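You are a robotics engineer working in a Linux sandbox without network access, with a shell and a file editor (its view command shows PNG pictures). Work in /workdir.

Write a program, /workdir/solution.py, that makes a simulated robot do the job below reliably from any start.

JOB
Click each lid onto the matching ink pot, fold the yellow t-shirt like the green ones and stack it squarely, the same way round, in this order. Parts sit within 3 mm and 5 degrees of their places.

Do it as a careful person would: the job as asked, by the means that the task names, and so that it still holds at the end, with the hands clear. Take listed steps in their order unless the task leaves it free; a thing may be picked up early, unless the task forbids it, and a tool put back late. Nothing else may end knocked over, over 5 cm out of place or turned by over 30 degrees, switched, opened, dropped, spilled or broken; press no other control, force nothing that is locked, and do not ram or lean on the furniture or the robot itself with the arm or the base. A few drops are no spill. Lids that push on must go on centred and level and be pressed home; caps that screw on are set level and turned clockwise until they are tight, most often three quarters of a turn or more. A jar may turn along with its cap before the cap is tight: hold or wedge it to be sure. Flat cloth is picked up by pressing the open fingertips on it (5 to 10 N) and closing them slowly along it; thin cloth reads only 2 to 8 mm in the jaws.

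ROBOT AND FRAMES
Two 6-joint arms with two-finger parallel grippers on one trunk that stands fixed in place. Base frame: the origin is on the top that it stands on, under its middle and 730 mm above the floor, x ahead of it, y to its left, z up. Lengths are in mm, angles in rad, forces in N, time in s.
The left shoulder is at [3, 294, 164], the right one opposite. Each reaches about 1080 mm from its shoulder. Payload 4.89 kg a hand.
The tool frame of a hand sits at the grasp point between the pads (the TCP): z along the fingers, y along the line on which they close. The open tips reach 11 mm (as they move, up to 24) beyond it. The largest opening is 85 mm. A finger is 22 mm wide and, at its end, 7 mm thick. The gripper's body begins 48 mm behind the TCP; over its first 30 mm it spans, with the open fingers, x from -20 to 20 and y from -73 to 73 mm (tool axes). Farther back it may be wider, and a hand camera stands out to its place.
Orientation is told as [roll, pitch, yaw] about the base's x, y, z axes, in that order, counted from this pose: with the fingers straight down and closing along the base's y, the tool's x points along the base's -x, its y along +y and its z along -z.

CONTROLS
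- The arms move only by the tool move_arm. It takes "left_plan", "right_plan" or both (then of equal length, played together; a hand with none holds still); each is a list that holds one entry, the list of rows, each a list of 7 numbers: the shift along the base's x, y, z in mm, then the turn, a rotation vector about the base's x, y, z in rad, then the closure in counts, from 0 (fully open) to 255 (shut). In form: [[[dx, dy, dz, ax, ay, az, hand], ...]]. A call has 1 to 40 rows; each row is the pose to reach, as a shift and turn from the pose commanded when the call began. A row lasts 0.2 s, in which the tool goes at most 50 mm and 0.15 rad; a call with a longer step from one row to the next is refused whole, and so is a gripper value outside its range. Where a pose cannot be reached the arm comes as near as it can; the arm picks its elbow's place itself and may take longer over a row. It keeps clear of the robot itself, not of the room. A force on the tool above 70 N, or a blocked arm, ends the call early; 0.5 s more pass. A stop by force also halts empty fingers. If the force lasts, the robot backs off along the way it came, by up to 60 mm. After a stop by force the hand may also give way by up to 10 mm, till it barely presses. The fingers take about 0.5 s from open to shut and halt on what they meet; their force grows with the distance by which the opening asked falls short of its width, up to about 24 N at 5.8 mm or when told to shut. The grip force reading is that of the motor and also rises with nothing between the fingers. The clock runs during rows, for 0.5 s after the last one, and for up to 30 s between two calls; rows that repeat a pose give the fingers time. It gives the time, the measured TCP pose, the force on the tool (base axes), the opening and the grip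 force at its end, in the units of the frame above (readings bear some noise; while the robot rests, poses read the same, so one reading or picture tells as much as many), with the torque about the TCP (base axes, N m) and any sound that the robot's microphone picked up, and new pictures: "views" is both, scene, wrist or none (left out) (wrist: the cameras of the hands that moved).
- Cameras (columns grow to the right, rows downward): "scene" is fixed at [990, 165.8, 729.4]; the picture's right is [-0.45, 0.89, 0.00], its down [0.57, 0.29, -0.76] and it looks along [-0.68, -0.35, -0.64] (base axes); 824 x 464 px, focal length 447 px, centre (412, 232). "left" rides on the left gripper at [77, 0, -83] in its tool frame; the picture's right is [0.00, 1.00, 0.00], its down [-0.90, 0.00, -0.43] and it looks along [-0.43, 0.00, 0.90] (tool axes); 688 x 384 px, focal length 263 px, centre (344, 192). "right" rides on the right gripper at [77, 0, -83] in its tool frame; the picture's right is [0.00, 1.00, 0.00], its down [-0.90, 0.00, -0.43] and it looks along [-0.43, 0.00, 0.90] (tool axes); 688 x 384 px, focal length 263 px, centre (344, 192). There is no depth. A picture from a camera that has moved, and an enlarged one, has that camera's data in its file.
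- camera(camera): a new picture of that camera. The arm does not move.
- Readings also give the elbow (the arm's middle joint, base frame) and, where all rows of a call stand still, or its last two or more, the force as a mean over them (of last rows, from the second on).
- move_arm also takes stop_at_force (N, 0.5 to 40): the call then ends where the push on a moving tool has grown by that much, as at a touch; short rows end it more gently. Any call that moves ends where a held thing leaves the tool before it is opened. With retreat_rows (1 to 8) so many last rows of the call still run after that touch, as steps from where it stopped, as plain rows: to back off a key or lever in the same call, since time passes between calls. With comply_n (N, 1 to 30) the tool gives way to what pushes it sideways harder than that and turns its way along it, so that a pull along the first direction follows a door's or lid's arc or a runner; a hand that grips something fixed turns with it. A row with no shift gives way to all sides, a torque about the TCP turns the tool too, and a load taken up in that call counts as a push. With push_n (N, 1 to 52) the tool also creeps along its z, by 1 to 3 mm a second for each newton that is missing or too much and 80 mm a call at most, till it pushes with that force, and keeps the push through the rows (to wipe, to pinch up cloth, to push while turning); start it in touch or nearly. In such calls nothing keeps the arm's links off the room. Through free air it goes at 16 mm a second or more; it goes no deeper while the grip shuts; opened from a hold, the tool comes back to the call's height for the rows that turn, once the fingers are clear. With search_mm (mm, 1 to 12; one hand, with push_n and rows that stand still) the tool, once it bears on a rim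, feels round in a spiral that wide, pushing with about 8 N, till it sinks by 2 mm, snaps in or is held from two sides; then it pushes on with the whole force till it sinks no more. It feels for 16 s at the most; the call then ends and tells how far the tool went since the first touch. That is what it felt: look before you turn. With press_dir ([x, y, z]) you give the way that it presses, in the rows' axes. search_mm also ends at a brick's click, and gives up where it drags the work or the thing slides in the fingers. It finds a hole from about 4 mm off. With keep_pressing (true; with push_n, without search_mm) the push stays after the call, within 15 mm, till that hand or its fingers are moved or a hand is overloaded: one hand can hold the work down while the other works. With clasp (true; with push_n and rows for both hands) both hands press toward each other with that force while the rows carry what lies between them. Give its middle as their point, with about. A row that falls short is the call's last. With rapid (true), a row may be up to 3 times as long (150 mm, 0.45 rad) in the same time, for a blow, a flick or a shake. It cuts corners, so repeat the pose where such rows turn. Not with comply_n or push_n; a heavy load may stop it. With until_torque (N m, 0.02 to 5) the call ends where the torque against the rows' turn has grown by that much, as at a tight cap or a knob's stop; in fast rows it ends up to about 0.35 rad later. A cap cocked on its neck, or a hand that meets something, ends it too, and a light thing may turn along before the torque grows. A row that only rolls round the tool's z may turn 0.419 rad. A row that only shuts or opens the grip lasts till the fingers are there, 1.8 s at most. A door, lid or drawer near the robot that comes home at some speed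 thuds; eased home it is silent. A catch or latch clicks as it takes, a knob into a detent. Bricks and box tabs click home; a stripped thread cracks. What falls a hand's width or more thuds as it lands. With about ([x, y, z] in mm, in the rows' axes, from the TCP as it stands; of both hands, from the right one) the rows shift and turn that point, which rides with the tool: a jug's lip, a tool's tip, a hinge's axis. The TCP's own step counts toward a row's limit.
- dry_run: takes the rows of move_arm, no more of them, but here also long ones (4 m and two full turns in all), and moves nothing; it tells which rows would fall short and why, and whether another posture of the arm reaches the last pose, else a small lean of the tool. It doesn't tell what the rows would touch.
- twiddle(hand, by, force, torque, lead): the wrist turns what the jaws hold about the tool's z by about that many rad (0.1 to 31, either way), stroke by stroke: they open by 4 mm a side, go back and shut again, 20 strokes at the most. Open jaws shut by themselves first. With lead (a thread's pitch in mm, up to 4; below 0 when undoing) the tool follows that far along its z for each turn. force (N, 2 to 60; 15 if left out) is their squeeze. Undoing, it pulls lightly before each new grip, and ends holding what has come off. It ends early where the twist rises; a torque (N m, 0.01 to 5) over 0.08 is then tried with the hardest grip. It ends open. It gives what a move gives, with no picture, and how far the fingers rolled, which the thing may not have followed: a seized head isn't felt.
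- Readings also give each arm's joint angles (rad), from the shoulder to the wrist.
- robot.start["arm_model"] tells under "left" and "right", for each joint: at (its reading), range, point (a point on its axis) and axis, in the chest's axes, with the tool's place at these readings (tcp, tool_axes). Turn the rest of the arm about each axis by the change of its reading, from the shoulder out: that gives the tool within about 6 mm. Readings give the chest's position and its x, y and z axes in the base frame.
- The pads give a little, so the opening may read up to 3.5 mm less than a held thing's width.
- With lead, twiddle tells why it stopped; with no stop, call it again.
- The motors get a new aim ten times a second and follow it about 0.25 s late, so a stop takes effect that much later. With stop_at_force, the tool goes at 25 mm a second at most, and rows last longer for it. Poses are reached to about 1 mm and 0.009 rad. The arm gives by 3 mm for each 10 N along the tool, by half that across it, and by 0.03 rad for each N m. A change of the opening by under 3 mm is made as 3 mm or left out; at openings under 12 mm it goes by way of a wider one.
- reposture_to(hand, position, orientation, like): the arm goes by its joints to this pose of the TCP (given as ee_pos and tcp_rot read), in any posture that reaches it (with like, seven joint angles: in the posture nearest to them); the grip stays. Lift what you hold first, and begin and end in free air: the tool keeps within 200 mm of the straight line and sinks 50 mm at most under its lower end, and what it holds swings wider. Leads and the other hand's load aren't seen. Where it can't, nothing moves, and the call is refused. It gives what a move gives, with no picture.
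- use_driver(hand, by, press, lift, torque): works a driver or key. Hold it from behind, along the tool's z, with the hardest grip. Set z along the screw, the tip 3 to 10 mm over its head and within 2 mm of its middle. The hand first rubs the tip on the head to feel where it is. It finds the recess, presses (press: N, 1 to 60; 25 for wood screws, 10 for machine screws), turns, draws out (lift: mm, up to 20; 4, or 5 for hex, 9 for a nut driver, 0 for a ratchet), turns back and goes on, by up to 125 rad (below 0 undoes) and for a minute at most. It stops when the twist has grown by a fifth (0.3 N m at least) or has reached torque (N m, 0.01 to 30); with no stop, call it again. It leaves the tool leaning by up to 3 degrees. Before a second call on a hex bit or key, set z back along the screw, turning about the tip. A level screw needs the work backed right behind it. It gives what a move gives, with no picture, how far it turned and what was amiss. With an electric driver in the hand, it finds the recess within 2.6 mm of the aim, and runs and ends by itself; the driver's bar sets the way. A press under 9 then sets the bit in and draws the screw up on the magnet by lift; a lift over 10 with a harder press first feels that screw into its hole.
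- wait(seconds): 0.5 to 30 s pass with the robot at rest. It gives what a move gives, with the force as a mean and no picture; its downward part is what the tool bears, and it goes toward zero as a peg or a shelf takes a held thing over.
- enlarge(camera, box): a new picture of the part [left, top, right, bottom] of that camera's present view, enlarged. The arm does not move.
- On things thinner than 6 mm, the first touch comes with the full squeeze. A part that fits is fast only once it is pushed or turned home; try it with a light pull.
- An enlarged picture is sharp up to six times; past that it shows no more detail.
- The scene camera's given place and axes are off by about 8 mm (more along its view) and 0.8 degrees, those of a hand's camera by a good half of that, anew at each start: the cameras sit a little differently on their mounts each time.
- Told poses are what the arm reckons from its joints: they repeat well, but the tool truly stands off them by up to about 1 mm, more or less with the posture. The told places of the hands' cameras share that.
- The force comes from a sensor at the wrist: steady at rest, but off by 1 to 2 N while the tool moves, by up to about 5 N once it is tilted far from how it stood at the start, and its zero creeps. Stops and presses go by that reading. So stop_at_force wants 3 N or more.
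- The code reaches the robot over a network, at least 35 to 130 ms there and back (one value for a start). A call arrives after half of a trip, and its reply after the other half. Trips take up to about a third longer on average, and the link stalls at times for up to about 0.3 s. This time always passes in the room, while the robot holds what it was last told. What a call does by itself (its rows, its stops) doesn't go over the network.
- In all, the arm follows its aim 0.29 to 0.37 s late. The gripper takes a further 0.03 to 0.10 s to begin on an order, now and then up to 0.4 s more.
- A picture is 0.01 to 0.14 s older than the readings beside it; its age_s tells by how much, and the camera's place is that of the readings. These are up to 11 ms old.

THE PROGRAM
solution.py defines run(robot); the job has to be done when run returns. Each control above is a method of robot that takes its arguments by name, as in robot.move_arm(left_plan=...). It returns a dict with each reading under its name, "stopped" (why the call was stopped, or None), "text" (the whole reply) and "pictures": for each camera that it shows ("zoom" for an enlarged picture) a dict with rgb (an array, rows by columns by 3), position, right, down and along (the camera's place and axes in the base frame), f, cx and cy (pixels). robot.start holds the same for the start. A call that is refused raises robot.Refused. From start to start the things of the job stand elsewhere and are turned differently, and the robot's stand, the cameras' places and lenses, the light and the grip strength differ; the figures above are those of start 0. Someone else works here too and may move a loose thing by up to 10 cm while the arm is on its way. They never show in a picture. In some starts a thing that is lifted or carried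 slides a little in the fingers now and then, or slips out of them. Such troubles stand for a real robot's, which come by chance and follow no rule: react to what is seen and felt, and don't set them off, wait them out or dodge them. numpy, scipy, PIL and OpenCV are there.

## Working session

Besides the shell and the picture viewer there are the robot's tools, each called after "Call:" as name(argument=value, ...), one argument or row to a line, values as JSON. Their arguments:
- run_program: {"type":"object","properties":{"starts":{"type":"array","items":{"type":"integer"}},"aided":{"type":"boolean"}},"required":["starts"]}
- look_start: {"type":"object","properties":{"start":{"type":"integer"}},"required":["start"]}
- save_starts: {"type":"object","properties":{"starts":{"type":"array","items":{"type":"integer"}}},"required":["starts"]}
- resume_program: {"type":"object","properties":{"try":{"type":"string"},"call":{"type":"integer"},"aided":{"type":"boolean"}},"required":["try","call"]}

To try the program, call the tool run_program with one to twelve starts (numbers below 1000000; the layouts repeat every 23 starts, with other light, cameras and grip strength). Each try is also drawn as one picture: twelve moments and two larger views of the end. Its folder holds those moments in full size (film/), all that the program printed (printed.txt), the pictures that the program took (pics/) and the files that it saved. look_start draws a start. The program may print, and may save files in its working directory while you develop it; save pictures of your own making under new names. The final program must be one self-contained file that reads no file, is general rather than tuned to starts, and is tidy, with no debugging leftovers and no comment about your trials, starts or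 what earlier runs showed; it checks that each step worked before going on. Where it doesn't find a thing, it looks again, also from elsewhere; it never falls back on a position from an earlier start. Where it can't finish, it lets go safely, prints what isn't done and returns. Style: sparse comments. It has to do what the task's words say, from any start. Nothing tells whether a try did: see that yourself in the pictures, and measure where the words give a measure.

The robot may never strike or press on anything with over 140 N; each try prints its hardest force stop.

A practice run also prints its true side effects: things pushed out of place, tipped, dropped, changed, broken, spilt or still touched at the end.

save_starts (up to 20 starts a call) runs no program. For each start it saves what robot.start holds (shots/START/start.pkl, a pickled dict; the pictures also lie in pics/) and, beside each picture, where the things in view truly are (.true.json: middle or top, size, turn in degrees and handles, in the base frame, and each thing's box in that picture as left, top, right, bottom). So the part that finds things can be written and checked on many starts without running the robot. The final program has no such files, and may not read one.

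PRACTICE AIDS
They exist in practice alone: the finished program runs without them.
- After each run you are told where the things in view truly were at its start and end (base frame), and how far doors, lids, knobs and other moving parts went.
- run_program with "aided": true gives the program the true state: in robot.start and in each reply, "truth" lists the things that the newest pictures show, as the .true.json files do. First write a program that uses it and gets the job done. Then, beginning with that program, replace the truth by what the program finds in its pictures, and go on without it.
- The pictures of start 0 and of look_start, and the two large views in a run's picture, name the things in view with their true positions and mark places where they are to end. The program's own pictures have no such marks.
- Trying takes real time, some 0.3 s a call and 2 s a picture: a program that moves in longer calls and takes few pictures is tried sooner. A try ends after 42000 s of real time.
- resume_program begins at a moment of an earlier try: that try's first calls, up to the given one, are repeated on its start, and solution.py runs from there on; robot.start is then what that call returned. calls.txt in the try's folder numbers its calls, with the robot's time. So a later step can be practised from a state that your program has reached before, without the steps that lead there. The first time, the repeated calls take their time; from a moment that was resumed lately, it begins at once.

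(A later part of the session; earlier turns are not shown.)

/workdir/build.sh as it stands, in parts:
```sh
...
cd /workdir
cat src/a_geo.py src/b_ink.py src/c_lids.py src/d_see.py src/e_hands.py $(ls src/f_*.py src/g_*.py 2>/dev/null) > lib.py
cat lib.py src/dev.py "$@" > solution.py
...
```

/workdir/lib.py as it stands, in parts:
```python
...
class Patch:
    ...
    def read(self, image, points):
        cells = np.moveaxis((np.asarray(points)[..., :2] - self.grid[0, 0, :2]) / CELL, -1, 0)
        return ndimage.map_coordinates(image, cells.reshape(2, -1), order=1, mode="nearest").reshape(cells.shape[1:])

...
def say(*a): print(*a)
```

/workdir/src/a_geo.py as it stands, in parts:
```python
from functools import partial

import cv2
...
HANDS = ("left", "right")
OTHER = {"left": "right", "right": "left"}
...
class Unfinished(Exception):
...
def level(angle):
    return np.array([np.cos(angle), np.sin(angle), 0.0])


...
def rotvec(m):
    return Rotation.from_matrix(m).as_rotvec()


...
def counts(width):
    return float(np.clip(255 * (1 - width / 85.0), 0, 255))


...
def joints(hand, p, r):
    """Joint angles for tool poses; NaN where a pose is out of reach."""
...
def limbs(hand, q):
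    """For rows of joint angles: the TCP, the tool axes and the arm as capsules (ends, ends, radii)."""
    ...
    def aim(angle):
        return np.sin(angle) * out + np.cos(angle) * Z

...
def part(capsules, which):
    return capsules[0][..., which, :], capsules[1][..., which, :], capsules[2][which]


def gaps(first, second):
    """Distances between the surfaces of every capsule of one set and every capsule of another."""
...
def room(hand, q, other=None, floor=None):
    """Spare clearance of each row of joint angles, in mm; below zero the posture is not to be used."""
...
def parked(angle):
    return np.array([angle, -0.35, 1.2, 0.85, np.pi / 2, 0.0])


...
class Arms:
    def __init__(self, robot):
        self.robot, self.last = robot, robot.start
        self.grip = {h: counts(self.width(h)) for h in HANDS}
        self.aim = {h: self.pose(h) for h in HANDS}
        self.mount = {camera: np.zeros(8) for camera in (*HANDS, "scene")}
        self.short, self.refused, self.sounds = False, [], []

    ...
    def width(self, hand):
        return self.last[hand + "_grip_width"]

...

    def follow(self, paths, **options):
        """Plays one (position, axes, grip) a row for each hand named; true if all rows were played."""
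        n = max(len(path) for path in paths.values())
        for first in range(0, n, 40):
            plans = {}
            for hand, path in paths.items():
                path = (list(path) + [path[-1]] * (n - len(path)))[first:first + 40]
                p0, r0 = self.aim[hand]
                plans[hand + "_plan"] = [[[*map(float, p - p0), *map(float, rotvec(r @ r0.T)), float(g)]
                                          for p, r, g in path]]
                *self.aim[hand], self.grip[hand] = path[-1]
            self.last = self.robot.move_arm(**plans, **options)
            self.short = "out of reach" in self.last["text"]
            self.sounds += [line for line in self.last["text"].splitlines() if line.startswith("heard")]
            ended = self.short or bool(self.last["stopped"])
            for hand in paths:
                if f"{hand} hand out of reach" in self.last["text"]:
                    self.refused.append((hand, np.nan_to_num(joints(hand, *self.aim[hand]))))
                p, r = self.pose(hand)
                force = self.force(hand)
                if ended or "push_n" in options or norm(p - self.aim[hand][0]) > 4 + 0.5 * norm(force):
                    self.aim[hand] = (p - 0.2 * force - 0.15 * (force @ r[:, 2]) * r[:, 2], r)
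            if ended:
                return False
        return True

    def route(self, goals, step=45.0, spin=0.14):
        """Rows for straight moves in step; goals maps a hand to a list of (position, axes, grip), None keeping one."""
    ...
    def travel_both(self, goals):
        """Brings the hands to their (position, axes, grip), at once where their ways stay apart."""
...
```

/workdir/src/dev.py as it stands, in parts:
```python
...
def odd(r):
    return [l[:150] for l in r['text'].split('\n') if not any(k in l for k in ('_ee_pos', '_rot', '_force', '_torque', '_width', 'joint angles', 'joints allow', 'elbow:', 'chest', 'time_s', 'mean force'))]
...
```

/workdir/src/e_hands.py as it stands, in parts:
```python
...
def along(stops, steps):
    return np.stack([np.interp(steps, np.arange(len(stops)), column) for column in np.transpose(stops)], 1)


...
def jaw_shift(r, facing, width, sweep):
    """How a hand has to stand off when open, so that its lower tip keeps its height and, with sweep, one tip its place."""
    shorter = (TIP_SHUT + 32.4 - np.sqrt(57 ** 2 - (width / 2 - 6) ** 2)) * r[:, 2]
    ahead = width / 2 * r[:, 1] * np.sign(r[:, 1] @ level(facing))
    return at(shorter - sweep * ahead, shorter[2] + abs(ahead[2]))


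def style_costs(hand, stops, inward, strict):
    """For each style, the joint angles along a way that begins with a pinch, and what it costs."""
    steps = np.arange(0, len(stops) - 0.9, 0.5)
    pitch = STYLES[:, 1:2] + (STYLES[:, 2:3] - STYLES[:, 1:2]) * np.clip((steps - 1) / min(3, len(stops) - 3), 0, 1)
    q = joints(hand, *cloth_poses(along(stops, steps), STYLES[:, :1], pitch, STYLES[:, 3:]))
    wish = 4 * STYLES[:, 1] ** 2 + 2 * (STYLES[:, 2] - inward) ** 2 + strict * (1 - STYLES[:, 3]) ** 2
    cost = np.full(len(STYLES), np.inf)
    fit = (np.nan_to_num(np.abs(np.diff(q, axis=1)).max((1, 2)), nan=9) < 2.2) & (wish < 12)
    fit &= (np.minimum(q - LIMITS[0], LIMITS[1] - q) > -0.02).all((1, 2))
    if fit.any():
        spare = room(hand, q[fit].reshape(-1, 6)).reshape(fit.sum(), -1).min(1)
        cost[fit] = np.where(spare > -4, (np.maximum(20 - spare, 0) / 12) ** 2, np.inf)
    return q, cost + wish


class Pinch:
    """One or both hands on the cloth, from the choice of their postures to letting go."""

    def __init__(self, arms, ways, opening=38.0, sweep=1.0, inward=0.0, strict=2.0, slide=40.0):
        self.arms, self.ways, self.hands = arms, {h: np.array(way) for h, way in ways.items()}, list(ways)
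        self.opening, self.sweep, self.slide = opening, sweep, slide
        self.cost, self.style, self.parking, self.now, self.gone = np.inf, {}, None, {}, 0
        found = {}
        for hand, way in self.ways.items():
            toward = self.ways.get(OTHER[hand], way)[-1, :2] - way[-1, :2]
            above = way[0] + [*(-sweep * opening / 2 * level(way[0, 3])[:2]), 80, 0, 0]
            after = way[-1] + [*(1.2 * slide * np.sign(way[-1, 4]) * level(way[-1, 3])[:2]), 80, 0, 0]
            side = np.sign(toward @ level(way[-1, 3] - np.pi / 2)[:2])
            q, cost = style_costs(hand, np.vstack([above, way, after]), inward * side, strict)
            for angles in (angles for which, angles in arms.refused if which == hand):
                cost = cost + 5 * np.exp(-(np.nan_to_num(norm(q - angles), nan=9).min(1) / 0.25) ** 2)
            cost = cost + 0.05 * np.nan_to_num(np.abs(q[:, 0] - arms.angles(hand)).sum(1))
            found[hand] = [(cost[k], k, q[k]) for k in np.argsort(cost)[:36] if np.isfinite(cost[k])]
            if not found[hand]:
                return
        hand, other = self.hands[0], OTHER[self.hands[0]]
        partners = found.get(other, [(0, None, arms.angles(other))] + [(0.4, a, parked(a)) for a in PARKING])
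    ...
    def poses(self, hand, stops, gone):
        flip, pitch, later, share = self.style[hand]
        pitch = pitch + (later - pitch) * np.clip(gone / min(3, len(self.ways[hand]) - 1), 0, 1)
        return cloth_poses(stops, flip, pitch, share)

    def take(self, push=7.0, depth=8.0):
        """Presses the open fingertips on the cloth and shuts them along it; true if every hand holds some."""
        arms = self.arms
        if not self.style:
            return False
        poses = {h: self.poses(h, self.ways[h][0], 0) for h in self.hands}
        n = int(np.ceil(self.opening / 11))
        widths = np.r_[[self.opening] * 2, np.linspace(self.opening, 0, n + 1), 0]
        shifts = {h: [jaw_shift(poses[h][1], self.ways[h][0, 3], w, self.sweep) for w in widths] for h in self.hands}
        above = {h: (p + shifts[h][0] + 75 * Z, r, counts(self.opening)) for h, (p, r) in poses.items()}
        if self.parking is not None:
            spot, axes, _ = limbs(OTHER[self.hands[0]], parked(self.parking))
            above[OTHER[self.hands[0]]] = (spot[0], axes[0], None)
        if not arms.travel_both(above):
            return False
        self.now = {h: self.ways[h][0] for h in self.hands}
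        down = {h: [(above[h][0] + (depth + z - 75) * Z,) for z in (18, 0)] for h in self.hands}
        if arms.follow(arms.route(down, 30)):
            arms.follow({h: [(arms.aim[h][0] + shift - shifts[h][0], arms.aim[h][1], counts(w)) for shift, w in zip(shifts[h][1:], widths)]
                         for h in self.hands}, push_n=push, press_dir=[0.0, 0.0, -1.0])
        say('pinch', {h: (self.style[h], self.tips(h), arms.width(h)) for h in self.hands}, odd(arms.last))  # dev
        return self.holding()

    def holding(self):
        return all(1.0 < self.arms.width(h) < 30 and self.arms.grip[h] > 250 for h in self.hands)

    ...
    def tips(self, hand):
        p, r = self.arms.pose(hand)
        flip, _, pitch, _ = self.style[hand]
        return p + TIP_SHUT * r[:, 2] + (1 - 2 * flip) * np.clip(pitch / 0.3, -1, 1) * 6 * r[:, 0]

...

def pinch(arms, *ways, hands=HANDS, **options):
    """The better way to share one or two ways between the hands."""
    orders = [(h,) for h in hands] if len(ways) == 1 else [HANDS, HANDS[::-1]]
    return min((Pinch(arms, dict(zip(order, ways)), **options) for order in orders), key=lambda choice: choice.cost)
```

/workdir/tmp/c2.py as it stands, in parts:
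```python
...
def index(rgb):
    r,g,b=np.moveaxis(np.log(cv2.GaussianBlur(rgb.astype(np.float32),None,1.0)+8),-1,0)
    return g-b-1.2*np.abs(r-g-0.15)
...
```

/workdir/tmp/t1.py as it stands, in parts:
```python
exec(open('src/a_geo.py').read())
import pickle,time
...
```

```bash
cd /workdir; cp -r src old/src_028; python - <<'E'
s=open('src/e_hands.py').read()
s=s.replace('''def style_costs(hand, stops, inward, strict):''','''def style_costs(hand, stops, inward, strict, things):''')
s=s.replace('''        spare = room(hand, q[fit].reshape(-1, 6)).reshape(fit.sum(), -1).min(1)
''','''        rows = q[fit].reshape(-1, 6)
        spare = np.minimum(room(hand, rows), gaps(part(limbs(hand, rows)[2], slice(4, -1)), things).min((1, 2)) - 4)
        spare = spare.reshape(fit.sum(), -1).min(1)
''')
s=s.replace('''    def __init__(self, arms, ways, opening=38.0, sweep=1.0, inward=0.0, strict=2.0, slide=40.0):''','''    def __init__(self, arms, ways, things, opening=38.0, sweep=1.0, inward=0.0, strict=2.0, slide=40.0):''')
s=s.replace("inward * side, strict)","inward * side, strict, things)")
a=s.index('    def take('); b=s.index('    def holding(')
s=s[:a]+'''    def opened(self, hand, width):
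        p, r = self.poses(hand, self.ways[hand][0], 0)
        return p + jaw_shift(r, self.ways[hand][0, 3], width, self.sweep), r, counts(width)

    def approach(self):
        """Brings the open hands over their places; true if the arms can go the whole way from there."""
        arms = self.arms
        low = {h: self.opened(h, self.opening) for h in self.hands}
        above = {h: (p + 75 * Z, r, grip) for h, (p, r, grip) in low.items()}
        if self.parking is not None:
            spot, axes, _ = limbs(OTHER[self.hands[0]], parked(self.parking))
            above[OTHER[self.hands[0]]] = (spot[0], axes[0], None)
        if not arms.travel_both(above):
            return False
        steps = np.arange(0, len(self.ways[self.hands[0]]) - 0.9, 0.5)
        return arms.possible({h: [low[h], *((*pose, 255.0) for pose in zip(*self.poses(h, along(way, steps), steps)))]
                              for h, way in self.ways.items()})

    def take(self, push=7.0, depth=8.0):
        """Presses the open fingertips on the cloth and shuts them along it; true if every hand holds some."""
        arms = self.arms
        widths = np.r_[self.opening, np.linspace(self.opening, 0, int(np.ceil(self.opening / 11)) + 1), 0]
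        rows = {h: [self.opened(h, width) for width in widths] for h in self.hands}
        self.now = {h: self.ways[h][0] for h in self.hands}
        if arms.follow(arms.route({h: [(rows[h][0][0] + (depth + z) * Z,) for z in (18, 0)] for h in self.hands}, 30)):
            grips = [counts(self.opening)] + [grip for *_, grip in rows[self.hands[0]]]
            arms.follow({h: [(p + depth * Z, r, grip) for (p, r, _), grip in zip(path, grips)] for h, path in rows.items()},
                        push_n=push, press_dir=[0.0, 0.0, -1.0])
        say('pinch', {h: (self.style[h], self.tips(h), arms.width(h)) for h in self.hands}, odd(arms.last))  # dev
        return self.holding()

'''+s[b:]
s=s.replace('''

def pinch(arms, *ways, hands=HANDS, **options):''','''
    def brush(self, opening=30.0, length=55.0):
        """Opens, and strokes the pinched edge outward."""
        ways = {}
        for hand, (*_, facing, _) in self.now.items():
            p, r = self.arms.aim[hand]
            p, away = p + jaw_shift(r, facing, opening, -1), length * level(facing)
            ways[hand] = [(p, r, counts(opening)), (p, r), (p + away, r), (p + 1.1 * away + 70 * Z, r)]
        self.arms.follow(self.arms.route(ways, 11))
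        self.now = {}


def pinch(arms, things, *ways, **options):''')
s=s.replace("orders = [(h,) for h in hands]","orders = [(h,) for h in HANDS]").replace("Pinch(arms, dict(zip(order, ways)), **options)","Pinch(arms, dict(zip(order, ways)), things, **options)")
open('src/e_hands.py','w').write(s)
print(s[s.index('    def take('):s.index('    def holding(')])
s=open('src/a_geo.py').read()
s=s.replace('''    def follow(self, paths, **options):''','''    def rows(self, hand, path):
        p0, r0 = self.aim[hand]
        return [[[*map(float, p - p0), *map(float, rotvec(r @ r0.T)), float(g)] for p, r, g in path]]

    def possible(self, paths):
        """Whether the arms can follow some rows from where they stand; a posture that they can't take is noted."""
        text = self.robot.dry_run(**{hand + "_plan": self.rows(hand, path) for hand, path in paths.items()})["text"]
        short = re.findall(r"(left|right) hand would fall short: row (\\d+)", text)
        short and say('dry', text[:330])  # dev
        self.refused += [(hand, np.nan_to_num(joints(hand, *paths[hand][int(row) - 1][:2]))) for hand, row in short]
        return not short

    def follow(self, paths, **options):''')
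s=s.replace('''                p0, r0 = self.aim[hand]
                plans[hand + "_plan"] = [[[*map(float, p - p0), *map(float, rotvec(r @ r0.T)), float(g)]
                                          for p, r, g in path]]
''','''                plans[hand + "_plan"] = self.rows(hand, path)
''')
s=s.replace("from functools import partial\n","import re\nfrom functools import partial\n")
open('src/a_geo.py','w').write(s)
E
git -C /workdir status 2>/dev/null | head -1; sed -n '/def take/,/return self.holding/p' old/src_028/e_hands.py | sed -n '6,20p'; grep -h "bundle\|pinch" runs/028_start2/log.txt | cut -c1-200
```

```text
    def take(self, push=7.0, depth=8.0):
        """Presses the open fingertips on the cloth and shuts them along it; true if every hand holds some."""
        arms = self.arms
        widths = np.r_[self.opening, np.linspace(self.opening, 0, int(np.ceil(self.opening / 11)) + 1), 0]
        rows = {h: [self.opened(h, width) for width in widths] for h in self.hands}
        self.now = {h: self.ways[h][0] for h in self.hands}
        if arms.follow(arms.route({h: [(rows[h][0][0] + (depth + z) * Z,) for z in (18, 0)] for h in self.hands}, 30)):
            grips = [counts(self.opening)] + [grip for *_, grip in rows[self.hands[0]]]
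            arms.follow({h: [(p + depth * Z, r, grip) for (p, r, _), grip in zip(path, grips)] for h, path in rows.items()},
                        push_n=push, press_dir=[0.0, 0.0, -1.0])
        say('pinch', {h: (self.style[h], self.tips(h), arms.width(h)) for h in self.hands}, odd(arms.last))  # dev
        return self.holding()


        poses = {h: self.poses(h, self.ways[h][0], 0) for h in self.hands}
        n = int(np.ceil(self.opening / 11))
        widths = np.r_[[self.opening] * 2, np.linspace(self.opening, 0, n + 1), 0]
        shifts = {h: [jaw_shift(poses[h][1], self.ways[h][0, 3], w, self.sweep) for w in widths] for h in self.hands}
        above = {h: (p + shifts[h][0] + 75 * Z, r, counts(self.opening)) for h, (p, r) in poses.items()}
        if self.parking is not None:
            spot, axes, _ = limbs(OTHER[self.hands[0]], parked(self.parking))
            above[OTHER[self.hands[0]]] = (spot[0], axes[0], None)
        if not arms.travel_both(above):
            return False
        self.now = {h: self.ways[h][0] for h in self.hands}
        down = {h: [(above[h][0] + (depth + z - 75) * Z,) for z in (18, 0)] for h in self.hands}
        if arms.follow(arms.route(down, 30)):
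            arms.follow({h: [(arms.aim[h][0] + shift - shifts[h][0], arms.aim[h][1], counts(w)) for shift, w in zip(shifts[h][1:], widths)]
                         for h in self.hands}, push_n=push, press_dir=[0.0, 0.0, -1.0])
[112] pinch {'left': (array([ 1. , -0.3, -0.3,  1. ]), array([584.6, -52.6,   3.9]), 4.8), 'right': (array([0. , 0.3, 0.3, 0.5]), array([ 631.2, -189.7,    4.1]), 3.2)} []
[232] bundle 210.3669452385528 101.19805809848478
[387] pinch {'left': (array([0. , 0.3, 0.3, 1. ]), array([ 339.1, -115.9,    3.5]), 3.2), 'right': (array([ 1. , -0.3, -0.3,  1. ]), array([ 381.7, -258.7,    7. ]), 6.8)} []
```

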